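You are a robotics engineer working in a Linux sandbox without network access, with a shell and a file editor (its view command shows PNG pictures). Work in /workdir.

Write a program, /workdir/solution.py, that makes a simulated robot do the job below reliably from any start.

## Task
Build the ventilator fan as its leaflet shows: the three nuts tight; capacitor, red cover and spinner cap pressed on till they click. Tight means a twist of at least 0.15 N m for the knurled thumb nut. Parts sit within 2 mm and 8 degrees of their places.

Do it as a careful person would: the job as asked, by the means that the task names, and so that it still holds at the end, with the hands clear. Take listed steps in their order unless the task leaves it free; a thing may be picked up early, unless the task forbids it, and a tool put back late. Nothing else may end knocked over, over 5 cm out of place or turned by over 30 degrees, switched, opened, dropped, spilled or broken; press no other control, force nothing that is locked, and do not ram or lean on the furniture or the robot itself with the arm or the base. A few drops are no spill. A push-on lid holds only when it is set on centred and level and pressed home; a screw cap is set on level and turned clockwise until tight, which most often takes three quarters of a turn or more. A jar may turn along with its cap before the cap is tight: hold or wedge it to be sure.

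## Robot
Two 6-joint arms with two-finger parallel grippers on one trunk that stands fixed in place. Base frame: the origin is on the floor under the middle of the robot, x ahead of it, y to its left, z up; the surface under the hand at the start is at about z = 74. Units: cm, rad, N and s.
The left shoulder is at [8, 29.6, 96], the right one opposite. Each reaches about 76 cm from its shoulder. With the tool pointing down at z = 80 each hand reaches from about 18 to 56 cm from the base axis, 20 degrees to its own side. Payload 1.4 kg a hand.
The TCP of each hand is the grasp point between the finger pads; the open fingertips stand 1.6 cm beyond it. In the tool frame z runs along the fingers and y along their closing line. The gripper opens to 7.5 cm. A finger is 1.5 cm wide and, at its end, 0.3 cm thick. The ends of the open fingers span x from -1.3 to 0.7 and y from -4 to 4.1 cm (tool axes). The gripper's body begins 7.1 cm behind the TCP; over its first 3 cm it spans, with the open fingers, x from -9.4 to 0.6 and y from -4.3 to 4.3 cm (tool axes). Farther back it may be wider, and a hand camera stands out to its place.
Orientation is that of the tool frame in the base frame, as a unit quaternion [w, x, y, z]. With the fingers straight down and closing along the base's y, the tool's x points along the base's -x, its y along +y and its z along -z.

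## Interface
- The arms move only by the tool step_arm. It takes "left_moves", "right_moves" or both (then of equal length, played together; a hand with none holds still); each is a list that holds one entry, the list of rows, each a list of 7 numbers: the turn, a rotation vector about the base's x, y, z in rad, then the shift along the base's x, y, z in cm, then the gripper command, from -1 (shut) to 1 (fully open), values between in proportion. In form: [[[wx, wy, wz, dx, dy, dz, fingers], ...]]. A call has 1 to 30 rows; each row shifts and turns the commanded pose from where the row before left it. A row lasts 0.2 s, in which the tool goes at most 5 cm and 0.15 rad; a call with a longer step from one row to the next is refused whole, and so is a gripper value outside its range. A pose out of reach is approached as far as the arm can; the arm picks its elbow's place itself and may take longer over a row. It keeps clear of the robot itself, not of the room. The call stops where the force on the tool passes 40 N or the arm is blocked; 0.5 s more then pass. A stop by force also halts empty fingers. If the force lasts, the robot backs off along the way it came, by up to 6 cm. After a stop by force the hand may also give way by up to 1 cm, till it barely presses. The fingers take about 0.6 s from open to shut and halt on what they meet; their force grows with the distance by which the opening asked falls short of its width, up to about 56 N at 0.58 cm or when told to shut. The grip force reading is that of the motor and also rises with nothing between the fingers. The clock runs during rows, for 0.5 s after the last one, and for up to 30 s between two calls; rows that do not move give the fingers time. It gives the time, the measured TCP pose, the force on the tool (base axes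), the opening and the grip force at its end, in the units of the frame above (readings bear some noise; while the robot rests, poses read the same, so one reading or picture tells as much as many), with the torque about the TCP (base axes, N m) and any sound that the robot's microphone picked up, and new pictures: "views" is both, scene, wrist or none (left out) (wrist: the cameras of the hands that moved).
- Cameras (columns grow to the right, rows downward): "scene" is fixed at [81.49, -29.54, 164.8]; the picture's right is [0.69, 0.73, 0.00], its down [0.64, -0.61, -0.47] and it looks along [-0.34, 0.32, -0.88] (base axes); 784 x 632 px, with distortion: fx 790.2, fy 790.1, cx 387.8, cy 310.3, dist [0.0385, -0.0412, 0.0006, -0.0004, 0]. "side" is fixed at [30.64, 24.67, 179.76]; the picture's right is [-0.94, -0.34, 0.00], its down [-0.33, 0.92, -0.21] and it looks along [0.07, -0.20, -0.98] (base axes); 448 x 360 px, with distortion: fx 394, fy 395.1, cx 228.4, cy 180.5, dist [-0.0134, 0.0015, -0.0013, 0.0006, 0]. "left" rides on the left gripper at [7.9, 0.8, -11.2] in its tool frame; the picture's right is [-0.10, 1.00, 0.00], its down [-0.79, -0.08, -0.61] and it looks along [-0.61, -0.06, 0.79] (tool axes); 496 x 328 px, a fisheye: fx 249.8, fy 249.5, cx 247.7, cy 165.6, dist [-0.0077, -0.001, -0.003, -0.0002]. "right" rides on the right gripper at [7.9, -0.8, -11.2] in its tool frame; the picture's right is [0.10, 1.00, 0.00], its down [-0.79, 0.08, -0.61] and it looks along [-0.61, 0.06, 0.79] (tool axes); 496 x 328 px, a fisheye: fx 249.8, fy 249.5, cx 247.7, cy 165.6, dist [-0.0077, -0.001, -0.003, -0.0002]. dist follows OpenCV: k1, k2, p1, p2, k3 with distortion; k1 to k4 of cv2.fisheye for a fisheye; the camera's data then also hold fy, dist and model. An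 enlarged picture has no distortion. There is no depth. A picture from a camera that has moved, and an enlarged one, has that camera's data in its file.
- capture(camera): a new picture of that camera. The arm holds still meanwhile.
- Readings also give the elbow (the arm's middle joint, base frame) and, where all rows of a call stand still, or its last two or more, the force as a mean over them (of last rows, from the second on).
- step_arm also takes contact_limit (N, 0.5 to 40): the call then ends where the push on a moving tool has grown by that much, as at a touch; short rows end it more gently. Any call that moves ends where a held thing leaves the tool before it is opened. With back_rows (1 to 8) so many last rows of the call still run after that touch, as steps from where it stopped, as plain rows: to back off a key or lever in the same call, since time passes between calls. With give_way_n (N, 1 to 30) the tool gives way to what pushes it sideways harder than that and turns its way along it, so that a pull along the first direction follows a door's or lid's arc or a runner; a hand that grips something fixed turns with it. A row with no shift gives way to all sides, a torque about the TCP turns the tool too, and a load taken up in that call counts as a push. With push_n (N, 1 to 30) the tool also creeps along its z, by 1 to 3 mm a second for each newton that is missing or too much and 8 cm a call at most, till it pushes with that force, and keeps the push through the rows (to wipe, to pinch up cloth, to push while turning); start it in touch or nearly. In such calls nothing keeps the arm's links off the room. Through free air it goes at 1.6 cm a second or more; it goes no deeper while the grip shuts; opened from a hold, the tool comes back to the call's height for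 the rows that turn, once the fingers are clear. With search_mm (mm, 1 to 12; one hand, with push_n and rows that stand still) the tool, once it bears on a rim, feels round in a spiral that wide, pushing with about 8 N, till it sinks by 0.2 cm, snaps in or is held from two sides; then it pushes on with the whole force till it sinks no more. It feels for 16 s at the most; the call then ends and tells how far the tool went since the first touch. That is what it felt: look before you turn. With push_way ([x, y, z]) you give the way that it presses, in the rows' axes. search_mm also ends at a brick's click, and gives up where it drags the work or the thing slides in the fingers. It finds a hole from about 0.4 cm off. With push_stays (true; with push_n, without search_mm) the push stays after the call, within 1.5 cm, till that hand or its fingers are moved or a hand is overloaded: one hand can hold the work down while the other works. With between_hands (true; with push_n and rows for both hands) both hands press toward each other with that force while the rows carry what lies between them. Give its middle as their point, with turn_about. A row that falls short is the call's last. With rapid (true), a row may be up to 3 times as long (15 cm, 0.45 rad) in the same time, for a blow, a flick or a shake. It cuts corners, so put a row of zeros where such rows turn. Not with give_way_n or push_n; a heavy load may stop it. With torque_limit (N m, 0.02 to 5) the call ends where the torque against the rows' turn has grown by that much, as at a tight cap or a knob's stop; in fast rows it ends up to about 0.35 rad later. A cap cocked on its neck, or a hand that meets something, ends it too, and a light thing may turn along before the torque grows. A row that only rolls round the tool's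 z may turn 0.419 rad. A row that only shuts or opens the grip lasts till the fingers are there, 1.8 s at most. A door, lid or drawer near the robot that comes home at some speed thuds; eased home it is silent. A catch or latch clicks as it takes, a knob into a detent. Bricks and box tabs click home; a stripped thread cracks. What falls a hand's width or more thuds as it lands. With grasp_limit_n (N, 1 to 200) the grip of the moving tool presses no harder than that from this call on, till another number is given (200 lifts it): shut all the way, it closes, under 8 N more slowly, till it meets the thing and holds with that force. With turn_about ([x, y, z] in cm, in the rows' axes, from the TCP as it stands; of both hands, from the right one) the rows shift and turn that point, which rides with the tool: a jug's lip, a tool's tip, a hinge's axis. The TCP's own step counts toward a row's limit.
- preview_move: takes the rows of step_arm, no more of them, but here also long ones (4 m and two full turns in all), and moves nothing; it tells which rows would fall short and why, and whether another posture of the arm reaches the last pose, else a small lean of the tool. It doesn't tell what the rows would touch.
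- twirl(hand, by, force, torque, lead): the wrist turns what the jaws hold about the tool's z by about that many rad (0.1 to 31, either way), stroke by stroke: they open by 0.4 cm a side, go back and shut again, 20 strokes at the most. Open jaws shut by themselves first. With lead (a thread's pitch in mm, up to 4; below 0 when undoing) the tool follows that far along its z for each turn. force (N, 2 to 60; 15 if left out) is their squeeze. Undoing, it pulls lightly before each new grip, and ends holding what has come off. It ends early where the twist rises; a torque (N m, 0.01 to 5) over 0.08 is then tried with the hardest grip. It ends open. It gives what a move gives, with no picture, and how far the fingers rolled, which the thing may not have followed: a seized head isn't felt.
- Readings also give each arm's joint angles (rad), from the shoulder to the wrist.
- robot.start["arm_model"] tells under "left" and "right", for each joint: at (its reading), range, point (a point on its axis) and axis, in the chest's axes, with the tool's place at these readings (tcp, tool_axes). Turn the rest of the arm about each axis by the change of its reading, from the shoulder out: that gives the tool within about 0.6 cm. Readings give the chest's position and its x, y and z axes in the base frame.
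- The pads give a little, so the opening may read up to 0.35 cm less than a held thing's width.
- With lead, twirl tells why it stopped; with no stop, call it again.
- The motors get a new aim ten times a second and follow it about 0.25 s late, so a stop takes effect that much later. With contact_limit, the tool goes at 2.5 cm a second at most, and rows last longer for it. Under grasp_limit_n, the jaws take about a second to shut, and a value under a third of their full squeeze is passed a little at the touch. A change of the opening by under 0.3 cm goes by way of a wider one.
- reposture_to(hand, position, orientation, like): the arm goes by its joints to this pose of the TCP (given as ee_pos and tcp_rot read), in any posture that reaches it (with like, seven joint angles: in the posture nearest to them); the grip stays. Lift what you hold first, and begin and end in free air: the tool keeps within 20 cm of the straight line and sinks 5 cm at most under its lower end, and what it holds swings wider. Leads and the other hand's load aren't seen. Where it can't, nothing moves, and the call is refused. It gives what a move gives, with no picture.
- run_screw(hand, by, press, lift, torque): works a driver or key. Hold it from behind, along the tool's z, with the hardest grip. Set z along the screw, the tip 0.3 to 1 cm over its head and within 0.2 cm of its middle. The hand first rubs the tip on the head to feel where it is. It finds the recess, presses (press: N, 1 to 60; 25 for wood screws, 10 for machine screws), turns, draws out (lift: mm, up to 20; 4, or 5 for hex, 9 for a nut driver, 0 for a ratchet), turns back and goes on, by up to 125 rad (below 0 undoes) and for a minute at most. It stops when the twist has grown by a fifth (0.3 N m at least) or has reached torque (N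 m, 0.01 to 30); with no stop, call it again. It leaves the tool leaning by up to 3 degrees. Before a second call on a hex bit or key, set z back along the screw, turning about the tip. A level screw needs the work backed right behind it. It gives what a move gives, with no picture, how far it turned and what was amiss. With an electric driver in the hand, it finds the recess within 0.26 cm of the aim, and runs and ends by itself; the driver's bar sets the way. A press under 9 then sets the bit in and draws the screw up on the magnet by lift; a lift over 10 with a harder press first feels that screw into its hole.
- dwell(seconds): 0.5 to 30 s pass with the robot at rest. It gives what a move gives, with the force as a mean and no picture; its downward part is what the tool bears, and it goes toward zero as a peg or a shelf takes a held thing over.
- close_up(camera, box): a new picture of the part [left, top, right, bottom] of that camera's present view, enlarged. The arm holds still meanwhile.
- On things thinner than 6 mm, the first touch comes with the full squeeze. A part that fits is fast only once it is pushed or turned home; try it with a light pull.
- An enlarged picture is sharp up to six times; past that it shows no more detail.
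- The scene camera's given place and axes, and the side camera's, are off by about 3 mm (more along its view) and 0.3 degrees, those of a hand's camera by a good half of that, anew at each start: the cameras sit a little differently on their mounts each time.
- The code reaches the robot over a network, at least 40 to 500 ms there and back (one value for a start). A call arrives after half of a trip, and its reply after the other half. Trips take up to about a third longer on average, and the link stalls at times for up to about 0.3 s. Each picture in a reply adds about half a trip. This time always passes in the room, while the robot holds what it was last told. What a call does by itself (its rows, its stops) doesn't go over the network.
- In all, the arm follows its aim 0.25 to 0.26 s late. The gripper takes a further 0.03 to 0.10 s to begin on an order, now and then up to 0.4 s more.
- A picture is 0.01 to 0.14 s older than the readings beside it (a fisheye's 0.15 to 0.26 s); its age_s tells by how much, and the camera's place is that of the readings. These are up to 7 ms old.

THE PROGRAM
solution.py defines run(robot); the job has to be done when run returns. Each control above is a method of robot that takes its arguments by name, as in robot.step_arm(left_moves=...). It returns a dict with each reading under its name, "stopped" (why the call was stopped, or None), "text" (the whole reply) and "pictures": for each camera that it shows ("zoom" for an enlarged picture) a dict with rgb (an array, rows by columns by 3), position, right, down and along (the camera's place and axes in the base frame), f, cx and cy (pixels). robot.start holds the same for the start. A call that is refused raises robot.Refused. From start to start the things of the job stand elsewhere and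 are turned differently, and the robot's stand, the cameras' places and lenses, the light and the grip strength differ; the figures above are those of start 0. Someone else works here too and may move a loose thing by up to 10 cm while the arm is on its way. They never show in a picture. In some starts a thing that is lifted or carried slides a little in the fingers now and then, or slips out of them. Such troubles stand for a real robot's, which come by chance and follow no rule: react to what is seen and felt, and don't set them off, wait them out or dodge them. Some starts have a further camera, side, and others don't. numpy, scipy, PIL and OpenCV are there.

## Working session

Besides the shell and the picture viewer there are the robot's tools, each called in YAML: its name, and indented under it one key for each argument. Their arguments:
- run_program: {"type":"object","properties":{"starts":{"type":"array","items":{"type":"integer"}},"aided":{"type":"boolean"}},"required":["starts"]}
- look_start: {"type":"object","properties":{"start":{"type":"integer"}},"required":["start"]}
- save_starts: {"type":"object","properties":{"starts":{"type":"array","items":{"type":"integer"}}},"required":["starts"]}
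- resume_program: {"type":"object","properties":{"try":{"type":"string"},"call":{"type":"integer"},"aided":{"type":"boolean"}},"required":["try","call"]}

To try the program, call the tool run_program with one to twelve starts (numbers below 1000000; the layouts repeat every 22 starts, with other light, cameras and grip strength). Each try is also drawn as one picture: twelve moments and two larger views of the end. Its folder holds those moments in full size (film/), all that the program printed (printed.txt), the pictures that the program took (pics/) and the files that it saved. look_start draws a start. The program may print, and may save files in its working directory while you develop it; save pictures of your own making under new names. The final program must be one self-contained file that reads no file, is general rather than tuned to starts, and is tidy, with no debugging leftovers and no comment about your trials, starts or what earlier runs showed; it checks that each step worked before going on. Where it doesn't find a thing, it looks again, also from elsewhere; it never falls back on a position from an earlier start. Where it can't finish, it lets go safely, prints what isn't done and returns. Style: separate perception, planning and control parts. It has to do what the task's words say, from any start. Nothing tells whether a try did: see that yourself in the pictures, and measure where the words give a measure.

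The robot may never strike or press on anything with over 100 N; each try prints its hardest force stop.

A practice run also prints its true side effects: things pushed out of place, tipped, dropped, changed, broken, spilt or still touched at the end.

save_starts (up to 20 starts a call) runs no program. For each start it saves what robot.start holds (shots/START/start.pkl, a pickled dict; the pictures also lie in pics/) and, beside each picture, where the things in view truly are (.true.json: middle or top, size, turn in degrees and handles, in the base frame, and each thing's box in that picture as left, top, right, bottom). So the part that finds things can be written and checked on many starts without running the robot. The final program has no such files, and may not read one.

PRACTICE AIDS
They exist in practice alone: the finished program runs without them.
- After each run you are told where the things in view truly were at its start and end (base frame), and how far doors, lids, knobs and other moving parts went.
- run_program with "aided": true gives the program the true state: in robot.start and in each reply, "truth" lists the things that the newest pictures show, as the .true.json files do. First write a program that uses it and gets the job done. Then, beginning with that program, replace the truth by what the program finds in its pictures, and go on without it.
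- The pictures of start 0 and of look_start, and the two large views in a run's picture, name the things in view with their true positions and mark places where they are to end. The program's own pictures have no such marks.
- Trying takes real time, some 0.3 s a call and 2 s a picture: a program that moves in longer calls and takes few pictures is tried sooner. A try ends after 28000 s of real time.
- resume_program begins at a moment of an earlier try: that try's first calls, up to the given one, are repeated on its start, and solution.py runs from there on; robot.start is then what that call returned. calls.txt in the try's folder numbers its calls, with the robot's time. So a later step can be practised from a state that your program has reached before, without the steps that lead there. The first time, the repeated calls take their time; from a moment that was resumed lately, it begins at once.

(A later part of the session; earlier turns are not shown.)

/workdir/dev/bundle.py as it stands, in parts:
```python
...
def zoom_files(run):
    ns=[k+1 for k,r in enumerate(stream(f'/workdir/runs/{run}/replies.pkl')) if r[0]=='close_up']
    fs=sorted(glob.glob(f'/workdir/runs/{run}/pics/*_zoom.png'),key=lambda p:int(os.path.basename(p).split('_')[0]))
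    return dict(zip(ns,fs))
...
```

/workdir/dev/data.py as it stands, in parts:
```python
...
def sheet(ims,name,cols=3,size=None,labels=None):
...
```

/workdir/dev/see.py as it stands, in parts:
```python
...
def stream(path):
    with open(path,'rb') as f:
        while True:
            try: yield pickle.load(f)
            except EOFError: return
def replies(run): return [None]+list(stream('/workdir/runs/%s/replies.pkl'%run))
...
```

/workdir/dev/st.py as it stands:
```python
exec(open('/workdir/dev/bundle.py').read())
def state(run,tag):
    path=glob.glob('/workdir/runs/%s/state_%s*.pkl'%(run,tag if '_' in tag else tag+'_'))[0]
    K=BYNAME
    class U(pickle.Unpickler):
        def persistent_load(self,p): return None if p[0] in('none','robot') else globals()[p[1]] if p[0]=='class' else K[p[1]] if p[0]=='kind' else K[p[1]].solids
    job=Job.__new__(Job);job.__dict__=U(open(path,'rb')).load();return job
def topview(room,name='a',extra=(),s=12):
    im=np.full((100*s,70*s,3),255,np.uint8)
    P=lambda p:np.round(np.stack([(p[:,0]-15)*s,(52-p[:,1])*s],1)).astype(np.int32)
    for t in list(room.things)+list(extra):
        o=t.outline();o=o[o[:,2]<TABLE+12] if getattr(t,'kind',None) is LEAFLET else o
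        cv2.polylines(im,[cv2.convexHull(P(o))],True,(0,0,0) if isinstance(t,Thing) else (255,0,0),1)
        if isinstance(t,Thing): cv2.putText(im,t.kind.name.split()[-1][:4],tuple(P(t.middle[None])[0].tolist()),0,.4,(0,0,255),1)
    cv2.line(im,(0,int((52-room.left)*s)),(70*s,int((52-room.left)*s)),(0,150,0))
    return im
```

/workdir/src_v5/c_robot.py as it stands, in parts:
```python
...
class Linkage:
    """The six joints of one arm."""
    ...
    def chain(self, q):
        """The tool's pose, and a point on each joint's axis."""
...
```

```bash
cd /workdir && grep -B6 -A2 leant runs/015_start156/trace.txt | cut -c1-150 | head -30; python - <<'E'
exec(open('/workdir/dev/st.py').read())
R=list(stream('runs/016_start234/replies.pkl'))
for n in (170,174,177,182,184,188):
    r=R[n-1][2];q=np.delete(r['right_joint angles'],2);L=Linkage('right',r['chest position']);t,J=L.chain(q);print(n,q,J[2:].round(0).tolist(),t[:3,3],t[:3,0],t[:3,2],r['right_elbow'])
P=zoom_files('016_start234')
ims=[cv2.imread(f)[...,::-1] for f in ['runs/016_start234/pics/000_side.png' if os.path.exists('runs/016_start234/pics/000_side.png') else 'start0/pics/000_side.png','runs/016_start234/pics/000_right.png',P[171],P[185]]]
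print(os.listdir('runs/016_start234/film'))
sheet(ims,'see',2,600)
E
```

```text
112 230  close_in 4 [-0.05  0.08 -0.  ] 0.2
115 234  fit capacitor s0.31 sh0.88 d [0.   0.03 0.13] [ 0.7  0.3 -0.2] chi1
115 234  fit capacitor s0.33 sh0.87 d [0.01 0.01 0.4 ] [ 3.4  2.  -0.2] chi0
115 234 held w2.35 [-0.   -0.06  0.12 -0.01  0.   -0.  ]
115 234 put_down R [ 35.  -42.5  74. ]
118 244  fit capacitor s0.40 sh0.88 d [ 0.03 -0.17  0.06] [-2.1 -0.2  0.3] chi4
121 249  !! step_arm None the right forearm leant on something, up to 5 N
122 251  !! step_arm None the right forearm leant on something, up to 5 N
122 251  close_in 4 [-0.4   0.08  0.19] 1.9
123 252  !! step_arm None the right forearm leant on something, up to 4 N
123 252  let_go R
124 254   !! step_arm None the right forearm leant on something, up to 6 N
125 256   !! step_arm None the right forearm leant on something, up to 7 N
126 256  fit capacitor s0.46 sh1.00 d [ 0.6   0.09 -0.03] [-0.3  0.6  0.2] chi3
126 256 reconsider capacitor[ 35.3 -42.4  74. ]
170 [-0.75  1.1   1.09  1.52  1.16  0.57] [[25.0, -47.0, 108.0], [42.0, -63.0, 99.0], [39.0, -61.0, 93.0]] [ 37.   -46.83  82.44] [-0.1   0.77  0.63] [-0.09  0.62 -0.78] [24.74, -47.36, 108.07]
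174 [-0.74  1.07  1.23  1.32  1.14  0.6 ] [[25.0, -47.0, 109.0], [41.0, -62.0, 97.0], [39.0, -60.0, 90.0]] [ 37.61 -46.21  79.56] [-0.11  0.8   0.59] [-0.02  0.59 -0.81] [24.42, -46.9, 108.76]
177 [-0.72  1.01  1.43  1.1   1.13  0.62] [[24.0, -46.0, 110.0], [40.0, -59.0, 95.0], [38.0, -58.0, 88.0]] [ 37.16 -44.79  76.8 ] [-0.15  0.83  0.54] [ 0.02  0.55 -0.83] [24.41, -46.15, 110.19]
182 [-0.82  0.6   1.7   1.45  1.19  0.5 ] [[18.0, -42.0, 118.0], [33.0, -59.0, 106.0], [30.0, -55.0, 100.0]] [ 27.91 -41.45  90.  ] [-0.09  0.76  0.65] [-0.09  0.64 -0.76] [17.64, -42.38, 117.86]
184 [-0.75  1.11  1.09  1.55  1.17  0.56] [[25.0, -47.0, 108.0], [42.0, -63.0, 98.0], [39.0, -60.0, 92.0]] [ 36.37 -46.44  82.42] [-0.09  0.75  0.65] [-0.12  0.64 -0.76] [24.87, -47.26, 107.7]
188 [-0.75  0.99  1.49  1.14  1.07  0.78] [[24.0, -46.0, 110.0], [38.0, -60.0, 95.0], [36.0, -58.0, 88.0]] [ 36.44 -43.68  78.11] [0.07 0.77 0.63] [ 0.03  0.63 -0.78] [23.72, -46.12, 110.54]
['11_829s.png', '10_709s.png', '01_45s.png', '08_463s.png', '04_156s.png', '00_0s.png', '09_639s.png', '06_269s.png', '02_71s.png', '07_334s.png', '03_109s.png', '05_194s.png']
```

View /workdir/v/see.jpg

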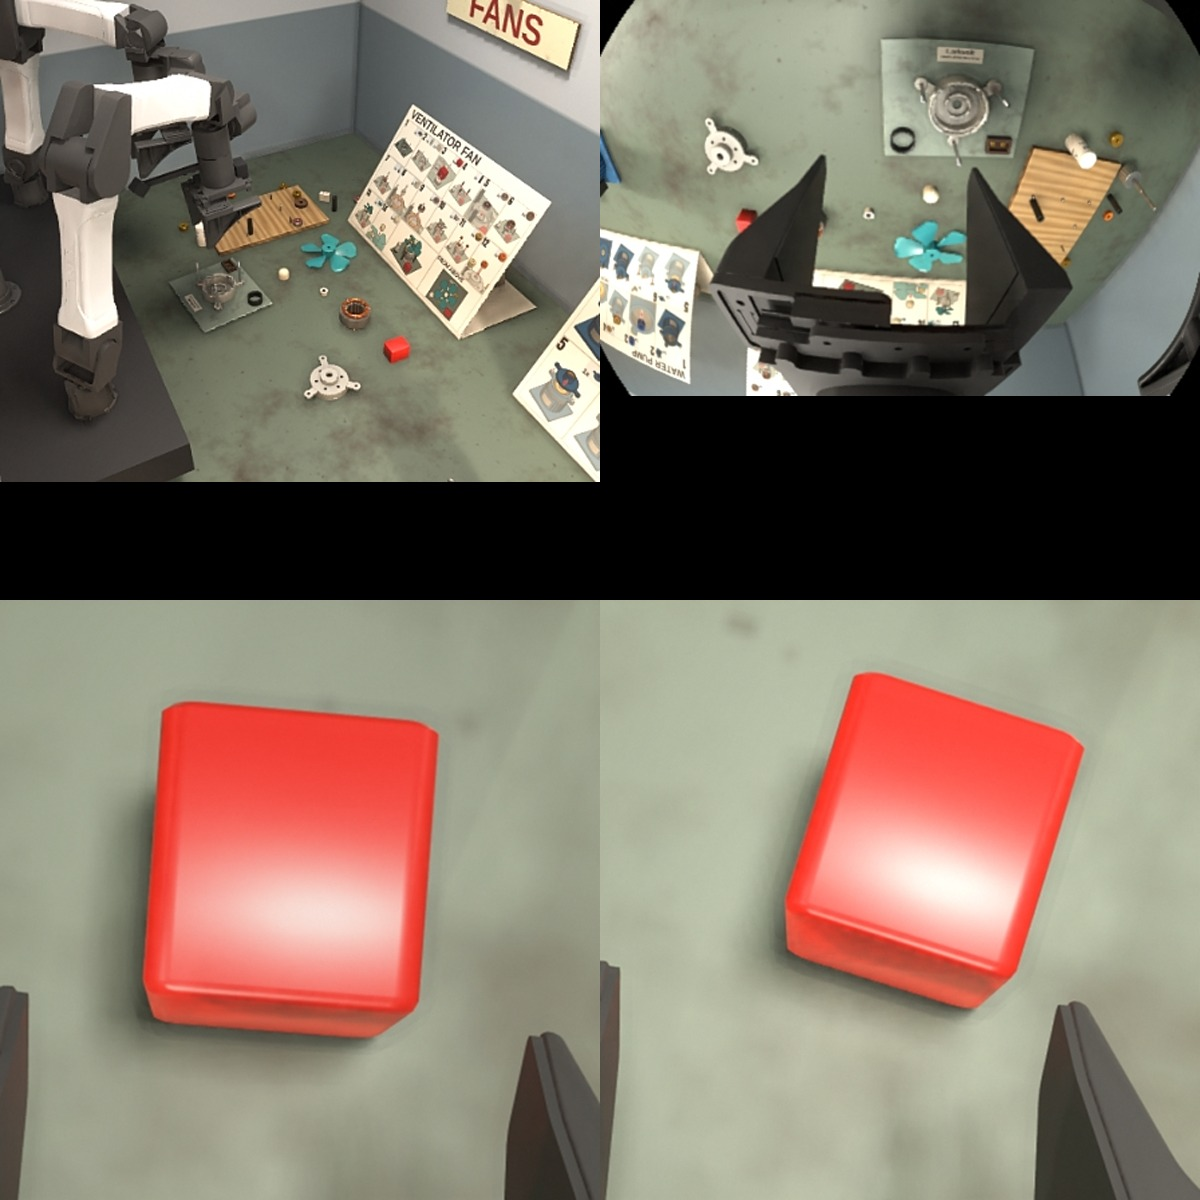

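```bash
cd /workdir && ls src dev && wc -l src/* && cat src/i_arm.py
```

```text
dev:
D.pkl
__pycache__
bundle.py
calib.pkl
calls.py
cases.pkl
colours.pkl
data.py
ed.py
exp.py
exp2.py
found0.pkl
found1.pkl
found10.pkl
found11.pkl
found12.pkl
found13.pkl
found14.pkl
found15.pkl
found16.pkl
found17.pkl
found18.pkl
found19.pkl
found2.pkl
found220.pkl
found221.pkl
found222.pkl
found223.pkl
found224.pkl
found225.pkl
found230.pkl
found231.pkl
found232.pkl
found233.pkl
found234.pkl
found239.pkl
found3.pkl
found4.pkl
found5.pkl
found6.pkl
found7.pkl
found8.pkl
found9.pkl
heldstat.py
hues.py
kin.py
lib.py
meas.py
mock.py
mock2.py
mos0.pkl
mos0.png
mos1.pkl
mos1.png
mos10.pkl
mos10.png
mos11.pkl
mos11.png
mos110.pkl
mos110.png
mos114.pkl
mos114.png
mos115.pkl
mos115.png
mos116.pkl
mos116.png
mos117.pkl
mos117.png
mos118.pkl
mos118.png
mos119.pkl
mos119.png
mos12.pkl
mos12.png
mos121.pkl
mos121.png
mos122.pkl
mos122.png
mos123.pkl
mos123.png
mos125.pkl
mos125.png
mos128.pkl
mos128.png
mos13.pkl
mos13.png
mos14.pkl
mos14.png
mos15.pkl
mos15.png
mos155.pkl
mos155.png
mos156.pkl
mos156.png
mos157.pkl
mos157.png
mos16.pkl
mos16.png
mos164.pkl
mos164.png
mos165.pkl
mos165.png
mos166.pkl
mos166.png
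mos167.pkl
mos167.png
mos168.pkl
mos168.png
mos169.pkl
mos169.png
mos17.pkl
mos17.png
mos171.pkl
mos171.png
mos172.pkl
mos172.png
mos173.pkl
mos173.png
mos18.pkl
mos18.png
mos19.pkl
mos19.png
mos2.pkl
mos2.png
mos220.pkl
mos220.png
mos221.pkl
mos221.png
mos222.pkl
mos222.png
mos223.pkl
mos223.png
mos224.pkl
mos224.png
mos225.pkl
mos225.png
mos230.pkl
mos230.png
mos231.pkl
mos231.png
mos232.pkl
mos232.png
mos233.pkl
mos233.png
mos234.pkl
mos234.png
mos239.pkl
mos239.png
mos3.pkl
mos3.png
mos4.pkl
mos4.png
mos5.pkl
mos5.png
mos6.pkl
mos6.png
mos7.pkl
mos7.png
mos8.pkl
mos8.png
mos9.pkl
mos9.png
ov.py
plan1.py
see.py
see2.py
sink.py
slidestat.py
srch.py
st.py
tf.sh
tfind.py
thand.py
thand2.py
theld.py
tr.sh
trace.py
trot.py
ts.sh
tsrch.py
util.py

src:
a_geometry.py
b_solids.py
c_robot.py
d_parts.py
e_fitting.py
f_calibration.py
g_finding.py
h_planning.py
i_arm.py
j_job.py
   114 src/a_geometry.py
   201 src/b_solids.py
    86 src/c_robot.py
   192 src/d_parts.py
   186 src/e_fitting.py
   178 src/f_calibration.py
   268 src/g_finding.py
   722 src/h_planning.py
   212 src/i_arm.py
   611 src/j_job.py
  2770 total
# ======================================================================================
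# Control: one arm
# ======================================================================================

STILL = [np.zeros(6)]
STIFFNESS, SAG = 4.5, 0.5


class Setback(Exception):
    """A step did not go as planned; it may be tried again."""


class FrameLost(Setback):
    """The frame has to be found again."""


class Link:
    """The robot and its newest readings."""

    def __init__(self, robot):
        self.robot, self.readings, self.snaps = robot, dict(robot.start), 0

    def call(self, control, **arguments):
        try:
            reply = getattr(self.robot, control)(**arguments)
        except self.robot.Refused as refusal:
            raise Setback(f"the robot refused {control}: {refusal}") from refusal
        self.readings.update(reply)
        self.snaps += any(line.startswith("heard") and ("snap" in line or "click" in line)
                          for line in reply["text"].splitlines())
        return reply

    def close_up(self, camera, box):
        return self.call("close_up", camera=camera, box=[int(round(side)) for side in box])["pictures"]["zoom"]

    def scene(self):
        """A sharp view of the whole table, from nine enlarged pictures."""
        whole = self.call("capture", camera="scene")["pictures"]["scene"]
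        size = np.array(whole["rgb"].shape[1::-1])
        corners = pixel_grid([0, 0], 0.627 * size, 3)
        return View(stitched(whole, [self.close_up("scene", [*low, *(low + 0.372 * size)]) for low in corners]))


def box_round(pixels, size, margin, aspect=1.0):
    """A box inside a picture of that size, round some pixels, not enlarged more than is sharp."""
    low, high = np.clip([pixels.min(0) - margin, pixels.max(0) + margin], 0, size)
    width = np.clip(max((high - low) * [1, aspect]), size[0] / 6, min(size[0], size[1] * aspect))
    extent = np.array([width, width / aspect])
    corner = np.clip((low + high - extent) / 2, 0, size - extent)
    return [*corner, *(corner + extent)]


class Arm:
    """Moves one hand. Poses of the tool are true ones, as the calibration tells them.

    aim is where the readings are meant to be. What the joints' lag needs on top of that stays in the
    robot's command from move to move.
    """

    def __init__(self, link, side):
        self.link, self.side = link, side
        self.linkage = Linkage(side, link.readings["chest position"])
        self.optics = link.robot.start["pictures"][side]
        self.parked = folded(0.0 if side == "left" else -0.3)
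        self.out_of_view = out_of_view(self.linkage, np.array(link.robot.start["pictures"]["scene"]["position"]))
        self.aim = self.linkage.tool(self.q)
        self.calibration = Calibration(self.linkage, inverse(self.aim) @ camera_pose(self.optics))
        self.calibrated, self.asked = False, WIDEST
        self.load, self.hold, self.grip = None, None, None

    def reading(self, name):
        return self.link.readings[f"{self.side}_{name}"]

    @property
    def q(self):
        return np.delete(self.reading("joint angles"), 2)

    @property
    def tool(self):
        return self.calibration.tool(self.q)

    @property
    def opening(self):
        return self.reading("gripper_width")

    @property
    def load_pose(self):
        return self.tool @ inverse(self.hold)

    @property
    def lost_load(self):
        return self.load is not None and self.opening < max(0.12, 0.6 * (self.grip.width - self.grip.slack) - 0.1)

    def joints_for(self, tool):
        """The joint readings for a pose or, if that is just too far, for one a little nearer."""
        inward = unit(self.linkage.base - tool[:3, 3])
        for pull in np.arange(0, 2, 0.15):
            if (q := self.calibration.readings(shifted(tool, pull * inward), -0.1)) is not None:
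                return q
        raise Setback(f"the {self.side} arm cannot reach that far")

    def send(self, rows, **options):
        """Plays rows of shifts and turns. It gives why the arm was stopped, if it was."""
        fingers = float(np.clip(2 * self.asked / WIDEST - 1, -1, 1))
        for first in range(0, len(rows), 30):
            moves = [[*map(float, row[3:]), *map(float, row[:3]), fingers] for row in rows[first:first + 30]]
            reply = self.link.call("step_arm", **{f"{self.side}_moves": [moves]}, **options)
            stopped = reply["stopped"]
            if stopped or "out of reach" in reply["text"]:
                self.aim = self.linkage.tool(self.q)
            if self.lost_load:
                raise Setback(f"the {self.load.kind.name} slipped out of the fingers")
            if stopped:
                return stopped
        return None

    def play(self, joints, wait=0, rest=0, **options):
        aims = [self.aim] + [self.linkage.tool(q) for q in joints]
        self.aim = aims[-1]
        return self.send(wait * STILL + [offset_between(a, b) for a, b in itertools.pairwise(aims)] + rest * STILL,
                         **options)

    def follow(self, path, speed=18.0):
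        """Goes through some joint readings, starting and ending gently."""
        fine = np.vstack([strung(np.array(path), 0.02), path[-1]])
        tools = [self.linkage.tool(q) for q in fine]
        steps = np.array([offset_between(a, b) for a, b in itertools.pairwise(tools)])
        times = np.r_[0, np.cumsum(np.maximum(norm(steps[:, :3]) / speed, norm(steps[:, 3:]) / 0.65) + 1e-9)]
        count = int(times[-1] / 0.2) + 3
        pace = np.minimum(np.minimum(np.arange(count), np.arange(count)[::-1]) * 0.4 + 0.25, 1)
        at_times = np.cumsum(pace) / pace.sum() * times[-1]
        self.aim = tools[0]
        joints = np.column_stack([np.interp(at_times, times, column) for column in fine.T])
        if stopped := self.play(joints, rest=1):
            raise Setback(f"the {self.side} arm was stopped on its way: {stopped}")

    def glide(self, goal, speed=5.0, spin=0.5, **options):
        """Goes straight to a pose. It gives why the arm was stopped, if it was."""
        start = self.calibration.tool(self.linkage.joints(self.aim))
        offset = offset_between(start, goal)
        count = int(max(norm(offset[:3]) / (0.2 * speed), norm(offset[3:]) / (0.2 * spin))) + 1
        return self.play([self.joints_for(nudged(start, offset * (k + 1) / count)) for k in range(count)], **options)

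    def nudge(self, offset, rows=2):
        """Moves the command by a small offset from where the tool is, and leaves the aim as it was."""
        step = offset_between(self.linkage.tool(self.q), self.linkage.tool(self.joints_for(nudged(self.tool, offset))))
        rows = max(rows, int(max(norm(step[:3]), norm(step[3:]) / 0.1)) + 1)
        return self.send([step / rows] * rows + STILL)

    def close_in(self, goal, way=-EZ, stride=0.5, careful=1.5):
        """Comes to a pose along a line in short strides, making up for the joints' lag at each.

        Going on in one direction keeps the joints' friction the same. It gives how far off the hand ends.
        """
        idle, before = 0, np.inf
        for count in range(9):
            error = offset_between(self.tool, goal)
            left = error[:3] @ way
            idle, before = idle + (left > before - 0.08), left
            if count and left < 0.1 or idle > 2:
                break
            advance = left - careful if left > careful + stride else left / max(np.ceil(left / stride - 0.2), 1)
            gain = 0.7 if count else 0.9
            if self.nudge(np.r_[gain * (error[:3] - left * way) + advance * way, gain * error[3:] * (count < 2)]):
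                return np.inf
        self.aim = self.linkage.tool(self.joints_for(goal))
        return norm(offset_between(self.tool, goal)[:3])

    def back_to(self, goal):
        """Draws the hand back to a pose, however far its command has run on into what it touched."""
        for _ in range(3):
            way = goal[:3, 3] - self.tool[:3, 3]
            self.aim = self.linkage.tool(self.q)
            self.glide(shifted(goal, 0.6 * unit(way)), rest=1)
            if (goal[:3, 3] - self.tool[:3, 3]) @ unit(way) < 0.7:
                return

    def set_fingers(self, opening):
        self.asked = opening
        self.send(2 * STILL)

    def ease_off(self):
        self.send(10 * STILL, push_n=1, push_way=[0, 0, -1])
        self.aim[2, 3] = self.reading("ee_pos")[2] - np.clip(self.reading("mean force")[2] / STIFFNESS, 0, 1.5)

    def push(self, force, seconds):
        """Pushes straight down, then eases off to a light touch."""
        self.send(round(seconds / 0.2) * STILL, push_n=force, push_way=[0, 0, -1])
        self.ease_off()

    def wiggle(self, force):
        """Bears down for a moment while the aim circles, too little to slide but enough to free a jam."""
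        depth = self.aim[2, 3] - self.reading("ee_pos")[2] + force / STIFFNESS
        angles = np.arange(15) * np.pi / 3
        swell = np.minimum(np.minimum(np.arange(15), np.arange(15)[::-1]) / 2, 1)
        path = np.stack([0.4 * np.cos(angles), 0.4 * np.sin(angles), -depth + 0 * angles], 1) * swell[:, None]
        self.send([np.r_[step, 0, 0, 0] for step in np.diff(path, axis=0)])

    def picture_of(self, points, margin=1.0):
        """A picture round some points, and the joint readings when it was taken."""
        camera = self.tool @ self.calibration.lens()
        local = carry(inverse(camera), points)
        across = norm(local[:, :2])
        pixels = local[:, :2] * (np.arctan2(across, local[:, 2]) / across)[:, None] * self.optics["f"]
        pixels += [self.optics["cx"], self.optics["cy"]]
        size = np.array(self.optics["rgb"].shape[1::-1])
        margin *= self.optics["f"] / norm(local.mean(0))
        picture = self.link.close_up(self.side, box_round(pixels, size, margin))
        q = self.linkage.joints(camera_pose(picture) @ inverse(self.calibration.mount))
        return picture, self.q if q is None else q
```

```bash
cd /workdir && cat src/j_job.py | head -420
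```

```text
# ======================================================================================
# Control: looking, taking and putting down
# ======================================================================================

SEARCH_POINTS = [np.array([x, y, TABLE]) for x in (29, 48, 67) for y in (-36, -17, 2, 20, 37)]


class Bench:
    """Both arms at the table."""

    def __init__(self, robot):
        self.link = Link(robot)
        self.arms = [Arm(self.link, side) for side in SIDES]
        self.room = Room()

    def fold(self, arm, posture):
        if np.abs(arm.q - posture).max() > 0.1:
            arm.follow(route(self.room, arm, posture))

    def park(self, *arms):
        for arm in arms:
            self.fold(arm, arm.parked)

    def scene(self):
        """The scene camera's view, with the arms out of its way."""
        for arm in sorted(self.arms, key=lambda arm: arm.tool[2, 3]):
            self.fold(arm, arm.out_of_view)
        return self.link.scene()

    def travel(self, arm, tool):
        self.park(*(other for other in self.arms if other is not arm))
        arm.follow(route(self.room, arm, arm.joints_for(tool)))

    def calibrate(self, arm):
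        """Before an arm's first work, its camera looks at the frame from several sides."""
        if arm.calibrated:
            return
        frame, seen = self.room.frame, 0
        for swerve, tilt, distance in ((0, 0.1, 32), (1.1, 0, 28), (-1.1, 0, 28), (0, 0.6, 30)):
            if (tool := viewpoint(self.room, arm, frame.at[:3, 3], distance, swerve, tilt)) is not None:
                self.travel(arm, tool)
                frame.error = 0.15
                seen += self.look_at(arm, frame, again=seen > 0)
        if seen < 2:
            raise FrameLost("the hand does not see the frame")
        arm.calibrated = True

    def in_view(self, arm, *besides):
        if arm.load:
            arm.load.at = arm.load_pose
        return [thing for thing in self.room.without(*besides) if norm(thing.middle - arm.tool[:3, 3]) < 30]

    def look_at(self, arm, thing, least=0.22, again=False):
        """Corrects a thing's pose from a hand's picture. It tells whether the thing is there."""
        shot = arm.picture_of(thing.outline(), 0.8 + 2 * thing.error + (thing.rival is not None))
        return locate(arm.calibration, shot, thing, arm.opening, self.in_view(arm, thing), least, again)

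    def look_at_frame(self, arm):
        for error in (self.room.frame.error, 1.0):
            self.room.frame.error = error
            if self.look_at(arm, self.room.frame):
                return
        raise FrameLost("the frame is not where it was")

    def sight(self, arm, thing, spread):
        shot = arm.picture_of(thing.outline(), 0.8)
        return sight(arm.calibration, shot, thing, spread, arm.opening, self.in_view(arm, thing))

    def look_at_load(self, arm):
        others = self.in_view(arm, arm.load)
        shot = arm.picture_of(arm.load.outline(), 0.8)
        hold = locate_held(arm.calibration, shot, arm.load, arm.hold, arm.grip.hold[:3, 3], arm.opening, others)
        if hold is None:
            raise Setback(f"the {arm.load.kind.name} does not lie right in the fingers")
        arm.hold = hold

    def survey(self):
        """Looks for missing things with the scene camera."""
        view = self.scene()
        for frame in self.room.of_kind(FRAME):
            if (seen := frame_in_scene(view, frame, 1.0)) is not None:
                view.at = shifted(view.at, (frame.at[:3, 3] - seen[:3, 3]) * [1, 1, 0])
        Finder(view, self.room).find_missing()

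    def nearest_arm(self, point):
        return min(self.arms, key=lambda arm: norm(point - arm.linkage.base))

    def hover(self, point, distance, swerve=0.0):
        """Brings a hand to where its camera sees a point, and gives that arm."""
        arm = self.nearest_arm(point)
        if (tool := viewpoint(self.room, arm, point, distance, swerve, 0.25)) is not None:
            arm.asked = WIDEST
            self.travel(arm, tool)
        return arm

    def search(self, arm, point, radius, kinds):
        """Looks for missing things round a point with a hand's camera, and gives those that a closer look bears out."""
        picture, q = arm.picture_of(point + radius * np.array([EX, -EX, EY, -EY]), 0)
        tool, known = arm.calibration.tool(q), list(self.room.things)
        view = View(picture, tool @ arm.calibration.lens())
        Finder(view, self.room, gripper_body(tool, arm.opening)).find_missing(kinds)
        for thing in self.room.without(*known):
            if not self.look_at(arm, thing, 0.3):
                self.room.things.remove(thing)
        return self.room.without(*known)

    def sweep(self, kinds):
        """Searches the whole table with the hands' cameras till nothing of these kinds is missing."""
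        for point in sorted(SEARCH_POINTS, key=lambda point: norm(point - self.room.last_missed)):
            self.clear_doubts(kinds)
            if not set(kinds) & set(self.room.missing()):
                return
            self.search(self.hover(point, 28), point, 12, kinds)
        self.clear_doubts(kinds)

    def find(self, kind):
        count = len(self.room.of_kind(kind))
        self.survey()
        self.clear_doubts([kind])
        if len(self.room.of_kind(kind)) == count:
            self.sweep([kind])
        if len(self.room.of_kind(kind)) == count:
            self.room.ruled_out.clear()
            raise Setback(f"the {kind.name} is not to be found")

    def clear_doubts(self, kinds):
        for _ in range(2):
            for thing in self.room.loose():
                if thing.doubtful and thing.kind in kinds:
                    self.reconsider(thing)

    def reconsider(self, thing):
        """Looks afresh, from near by, where a thing was thought to be. It may lie otherwise, or be gone."""
        thing.doubtful, thing.error = False, 0.6
        for look in range(2):
            arm = self.hover(thing.middle, 22, self.swerve_for(thing) + 0.9 * look)
            self.room.things.remove(thing)
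            for board in self.room.of_kind(BOARD):
                if abs(footprint_distance(board, thing.middle[None])) < thing.kind.radius + 2:
                    self.look_at(arm, board)
            found = self.search(arm, thing.middle, 3 + thing.kind.radius + thing.kind.height / 2, [thing.kind])
            if not found and thing.misses < 3 and self.look_at(arm, thing, 0.3):
                found = [thing]
                self.room.things.append(thing)
            for other in found or self.search(arm, thing.middle, 13, [thing.kind]):
                moved = norm(other.middle - thing.middle) > 1.5
                other.doubtful, other.misses = moved and other.doubtful, 0 if moved else thing.misses
                return
            self.room.things.append(thing)
        self.room.things.remove(thing)
        self.room.ruled_out.append(thing)
        self.room.last_missed = thing.middle

    def swerve_for(self, thing):
        """A thing that lies on its side is best seen from one of its ends."""
        way, axis = thing.middle - self.nearest_arm(thing.middle).linkage.base, thing.at[:3, 2]
        swerve = wrap(np.arctan2(axis[1], axis[0]) - np.arctan2(way[1], way[0]), np.pi)
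        return np.clip(swerve, -1, 1) if thing.kind is FUSE and abs(axis[2]) < 0.5 else 0.0

    def missed(self, thing, why):
        thing.misses += 1
        return Setback(why)

    def aim_at(self, errand):
        """Brings the hand near a thing, and looks at it and its neighbours till the grip is certain."""
        arm, thing = errand.arm, errand.thing
        for _ in range(3):
            arm.asked, grip = errand.grip.opening, errand.grip
            self.travel(arm, grip.lookout)
            for other in self.room.without(thing, *self.room.of_kind(LEAFLET)):
                if hand_clearance(self.room, grip.tool, grip.opening, [other])[0] < 0.3 + other.error:
                    self.look_at(arm, other)
            if not self.look_at(arm, thing):
                thing.doubtful = True
                raise self.missed(thing, f"the {thing.kind.name} is not where it was")
            if not errand.plan(arm.tool).grip:
                break
            if norm(offset_between(arm.tool, errand.grip.lookout) * [1, 1, 0.5, 5, 5, 5]) < 2.5:
                return
        raise self.missed(thing, f"no good grip on the {thing.kind.name}")

    def reach_in(self, errand):
        """Brings the fingers to a grip. Where they only just clear the ground, they go on till they touch it."""
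        self.aim_at(errand)
        arm, thing, grip = errand.arm, errand.thing, errand.grip
        arm.asked = grip.opening
        error = offset_between(arm.tool, grip.tool)
        if norm(np.cross(error[:3], grip.way)) > 0.6 or norm(error[3:]) > 0.08:
            arm.glide(grip.before(grip.back), rest=1)
        gap = gripper_body(grip.tool, grip.opening).outline()[:, 2].min() - self.room.support(thing.middle)
        if arm.close_in(shifted(grip.tool, -0.15 * EZ * (gap < 0.2)), grip.way, careful=1.0) > 0.6:
            arm.back_to(grip.before(grip.back))
            thing.error = 0.6
            raise self.missed(thing, f"the fingers do not get to the {thing.kind.name}")

    def take(self, errand):
        """Grips a thing and lifts it."""
        self.reach_in(errand)
        arm, thing, grip, tool = errand.arm, errand.thing, errand.grip, errand.arm.tool
        arm.set_fingers(0)
        if not -0.45 - grip.slack < arm.opening - grip.width < 0.25:
            arm.set_fingers(grip.opening)
            arm.back_to(grip.before(grip.back))
            thing.doubtful = True
            raise self.missed(thing, f"the fingers missed the {thing.kind.name}")
        arm.load, arm.hold, arm.grip = thing, inverse(grip.start) @ tool, grip
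        arm.back_to(shifted(tool, (way_up(self.room, thing) + grip.lift) * EZ))
        thing.misses += 1
        if not isinstance(errand, Moving):
            self.look_at_load(arm)
        thing.misses = 0

    def rake(self, errand):
        self.reach_in(errand)
        arm, thing, grip = errand.arm, errand.thing, errand.grip
        arm.glide(shifted(grip.end, -0.3 * EZ), 2.5, rest=1)
        arm.back_to(shifted(grip.end, grip.back * EZ - 0.1 * grip.stroke))
        thing.at, thing.doubtful, thing.misses = shifted(thing.at, grip.stroke), True, 0

    def let_go(self, arm):
        thing, tool = arm.load, arm.tool
        thing.at, arm.load = arm.load_pose, None
        arm.set_fingers(widest_opening(self.room, tool, arm.opening, self.room.without(thing)))
        self.withdraw(arm, tool, thing)

    def withdraw(self, arm, tool, thing):
        back = max(way_out(self.room, tool, other) for other in [thing, *self.room.around(thing)])
        arm.back_to(backed_off(tool, back))

    def put_down(self, arm, place):
        """Puts the held thing down at a place or, with none, where it was taken from."""
        thing, place = arm.load, arm.grip.start if place is None else place
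        turned_over = angle_between(place[:3, 2], arm.grip.start[:3, 2]) > 0.5 and abs(place[2, 2]) > 0.9
        self.travel(arm, shifted(place @ arm.hold, 2 * EZ))
        with contextlib.suppress(Setback):
            self.look_at_load(arm)
        arm.close_in(shifted(place @ arm.hold, 0.4 * EZ), careful=0.5)
        arm.glide(shifted(place @ arm.hold, -0.3 * EZ), 2.0, rest=1)
        self.let_go(arm)
        thing.at = place
        fall = thing.outline()[:, 2].min() - self.room.cleared_of(thing).support(thing.middle)
        thing.at, thing.error = shifted(place, -fall * EZ), 0.3
        thing.doubtful = not self.look_at(arm, thing) or turned_over and not thing.kind.two_ended

    def shift(self, errand):
        if isinstance(errand, Raking):
            self.rake(errand)
        else:
            self.take(errand)
            self.put_down(errand.arm, errand.destination())


# ======================================================================================
# Control: fitting a part
# ======================================================================================

PECKS = [(0, 0), (0, 0), (0.18, 0), (-0.18, 0), (0, 0.16), (0, -0.16), (0.34, 0), (-0.34, 0),
         (0.2, 0.18), (-0.2, -0.18), (0.2, -0.18), (-0.2, 0.18)]
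THREAD_START, PITCH, TIGHT = 0.5, 0.08, 0.26


class Fitter:
    """One arm puts one part into its place on the frame."""

    def __init__(self, bench, arm, step, thing):
        self.bench, self.room, self.arm, self.step, self.thing = bench, bench.room, arm, step, thing
        self.place, self.aside, self.snaps = step.place, np.zeros(3), bench.link.snaps
        self.arrived, self.entered, self.turns = False, False, 0.0

    @property
    def clicked(self):
        return self.bench.link.snaps > self.snaps

    @property
    def height(self):
        """How far the held part is over its seat."""
        return self.arm.load_pose[2, 3] - (self.room.frame.at @ self.place)[2, 3]

    @property
    def rotor(self):
        return self.room.of_kind(ROTOR)[0]

    def seat(self, height=0.0):
        """The part's pose so far over its place; near the shaft's tip it follows the shaft's lean."""
        frame = self.room.frame.at
        at = shifted(frame @ self.place, height * EZ)
        if self.step.on_shaft:
            tip = carry(self.rotor.at, ROTOR.height * EZ)
            at = shifted(at, (tip - frame[:3, 3]) * [1, 1, 0] * np.clip((at[2, 3] - tip[2]) / 3 + 1.3, 0, 1))
        return at

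    def tool_at(self, height):
        return shifted(self.seat(height), self.aside) @ self.arm.hold

    def look_at_shaft(self):
        """Finds how the rotor leans in its bearing."""
        self.rotor.at = self.room.frame.at @ pose(None, ROTOR_FOOT * EZ)
        play = 0.008 if any(part.kind is SHIELD for part in self.room.frame.fitted) else 0.025
        fit = self.bench.sight(self.arm, self.rotor, spread_of([0.03, 0.03, 0.04], play, pivot=0.7 * EZ))
        if fit.score > 0.15:
            self.rotor.at = fit.at

    def take_aim(self, gate):
        self.bench.look_at_load(self.arm)
        self.bench.look_at_frame(self.arm)
        if self.step.on_shaft and gate == self.step.gates[0]:
            self.look_at_shaft()

    def lower(self, height):
        """Lowers the held part to a height over its seat, a little at a time. It tells whether it got there."""
        level, stride = self.height, 1.0
        while level > height:
            level, stride = max(level - stride, height), 2.0
            self.arm.glide(self.tool_at(level - 0.3), 3.0, rest=1)
            for force in (6, 9, None):
                if self.height < level + 0.22:
                    break
                if force is None:
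                    return False
                self.arm.wiggle(force)
        return True

    def press_in(self):
        """Presses the held part in from its last gate. It tells whether it went in."""
        gate = self.step.gates[-1]
        self.lower(max(gate - 0.45, 0))
        for force in (14, 22, 30):
            if self.clicked or self.height > gate - 0.15 and force > 14:
                break
            self.arm.push(force, 2.4)
        return self.clicked or self.height < 0.1

    def pass_gate(self, gate, height):
        """Lowers the held part past a gate; where it lands on a rim, it tries again a little aside."""
        middle, across = self.aside, unit(self.tool_at(0)[:3, 1] * [1, 1, 0])
        for peck, (along, aside) in enumerate(PECKS):
            self.aside = middle + along * np.cross(across, EZ) + aside * across
            if peck:
                self.arm.back_to(self.tool_at(gate + 1.6))
            if peck or gate == self.step.gates[0]:
                self.take_aim(gate)
            if self.arm.close_in(self.tool_at(gate + 0.3)) > 1.2:
                break
            if self.press_in() if self.step.clicks and gate == self.step.gates[-1] else self.lower(height):
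                return
        raise Setback(f"the {self.step.kind.name} does not go in")

    def set_in(self, errand):
        """Brings the held part to its place, as far down as the fingers can take it."""
        release = errand.destination()
        if release is None:
            raise Setback(f"no way to set the {self.step.kind.name} in")
        self.place = inverse(self.room.frame.at) @ release
        short = THREAD_START - 0.05 if self.step.kind is NUT else self.place[2, 3] - self.step.place[2, 3]
        self.place[:3, 3] = self.step.place[:3, 3]
        gates = self.step.gates
        self.bench.travel(self.arm, self.tool_at(gates[0] + 2.2))
        self.arrived = True
        for gate, height in zip(gates, [gate + 0.7 for gate in gates[1:]] + [short]):
            self.pass_gate(gate, height)
        self.aside, self.entered = np.zeros(3), True

    def misfit(self):
        """How far over its seat the part is seen, and its tilt; None if it is not seen there."""
        thing = self.thing
        self.bench.look_at_frame(self.arm)
        thing.at = self.seat()
        spread = spread_of([0.08, 0.08, 0.4], [0.06, 0.06, 0.03], pivot=thing.kind.middle)
        fit = self.bench.sight(self.arm, thing, spread)
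        seen = Thing(thing.kind, fit.at)
        return (seen.middle[2] - thing.middle[2], seen.tilt) if fit.score > 0.17 else None

    def press_home(self, height, force):
        """Presses on the part's top with the fingertips."""
        arm, hold = self.arm, pose(DOWN, EZ * (self.thing.kind.height + FINGERTIP))
        places = [(0.0, at) for at in turns_of(self.seat(), 0)]
        place, _ = best_release(self.room, arm, hold, self.step.rim - 0.6, places, 4, self.room.without(self.thing))
        if place is None:
            raise Setback(f"no room to press the {self.step.kind.name} home")
        above = shifted(place @ hold, EZ * max(height + 2, self.step.gates[0] - self.thing.kind.height + 1.5))
        arm.asked = self.step.rim
        self.bench.travel(arm, above)
        arm.close_in(shifted(place @ hold, EZ * (height + 0.2)))
        arm.push(force, 3.0)
        arm.back_to(above)

    def secure(self):
        """Presses the part home till it sits. It tells whether the part is seen in its place at all."""
        forces = (20, 28, 35) if self.step.clicks else (6, 12, 20)
        for presses in range(len(forces) + 1):
            if (seen := self.misfit()) is None:
                return False
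            height, tilt = seen
            sits = height < 0.17 + 0.06 * presses and tilt < 0.1 + 0.02 * presses
            if self.clicked or sits and (not self.step.clicks or presses == len(forces)):
                return True
            if presses < len(forces):
                self.press_home(max(height, 0), forces[presses])
        raise Setback(f"the {self.step.kind.name} does not sit right")

    @property
    def nut_height(self):
        return max(THREAD_START - PITCH * self.turns, 0)

    def regrip_nut(self, look):
        """Opens the fingers, turns the hand back and centres it on the nut again."""
        arm = self.arm
        arm.asked = NUT_OPENING
        arm.glide(self.tool_at(self.nut_height + 0.1), spin=1.6, wait=1, rest=1, rapid=True)
        if look:
            self.bench.look_at_frame(arm)
        goal = self.tool_at(self.nut_height)
        for _ in range(2):
            error = offset_between(arm.tool, goal)
            if 0.18 < max(norm(error[:2]), abs(error[2])) < 0.7:
                arm.nudge(0.8 * error, 1)
        if norm(offset_between(arm.tool, goal)[:3]) > 0.4:
            arm.back_to(self.tool_at(3))
            arm.close_in(goal)
```

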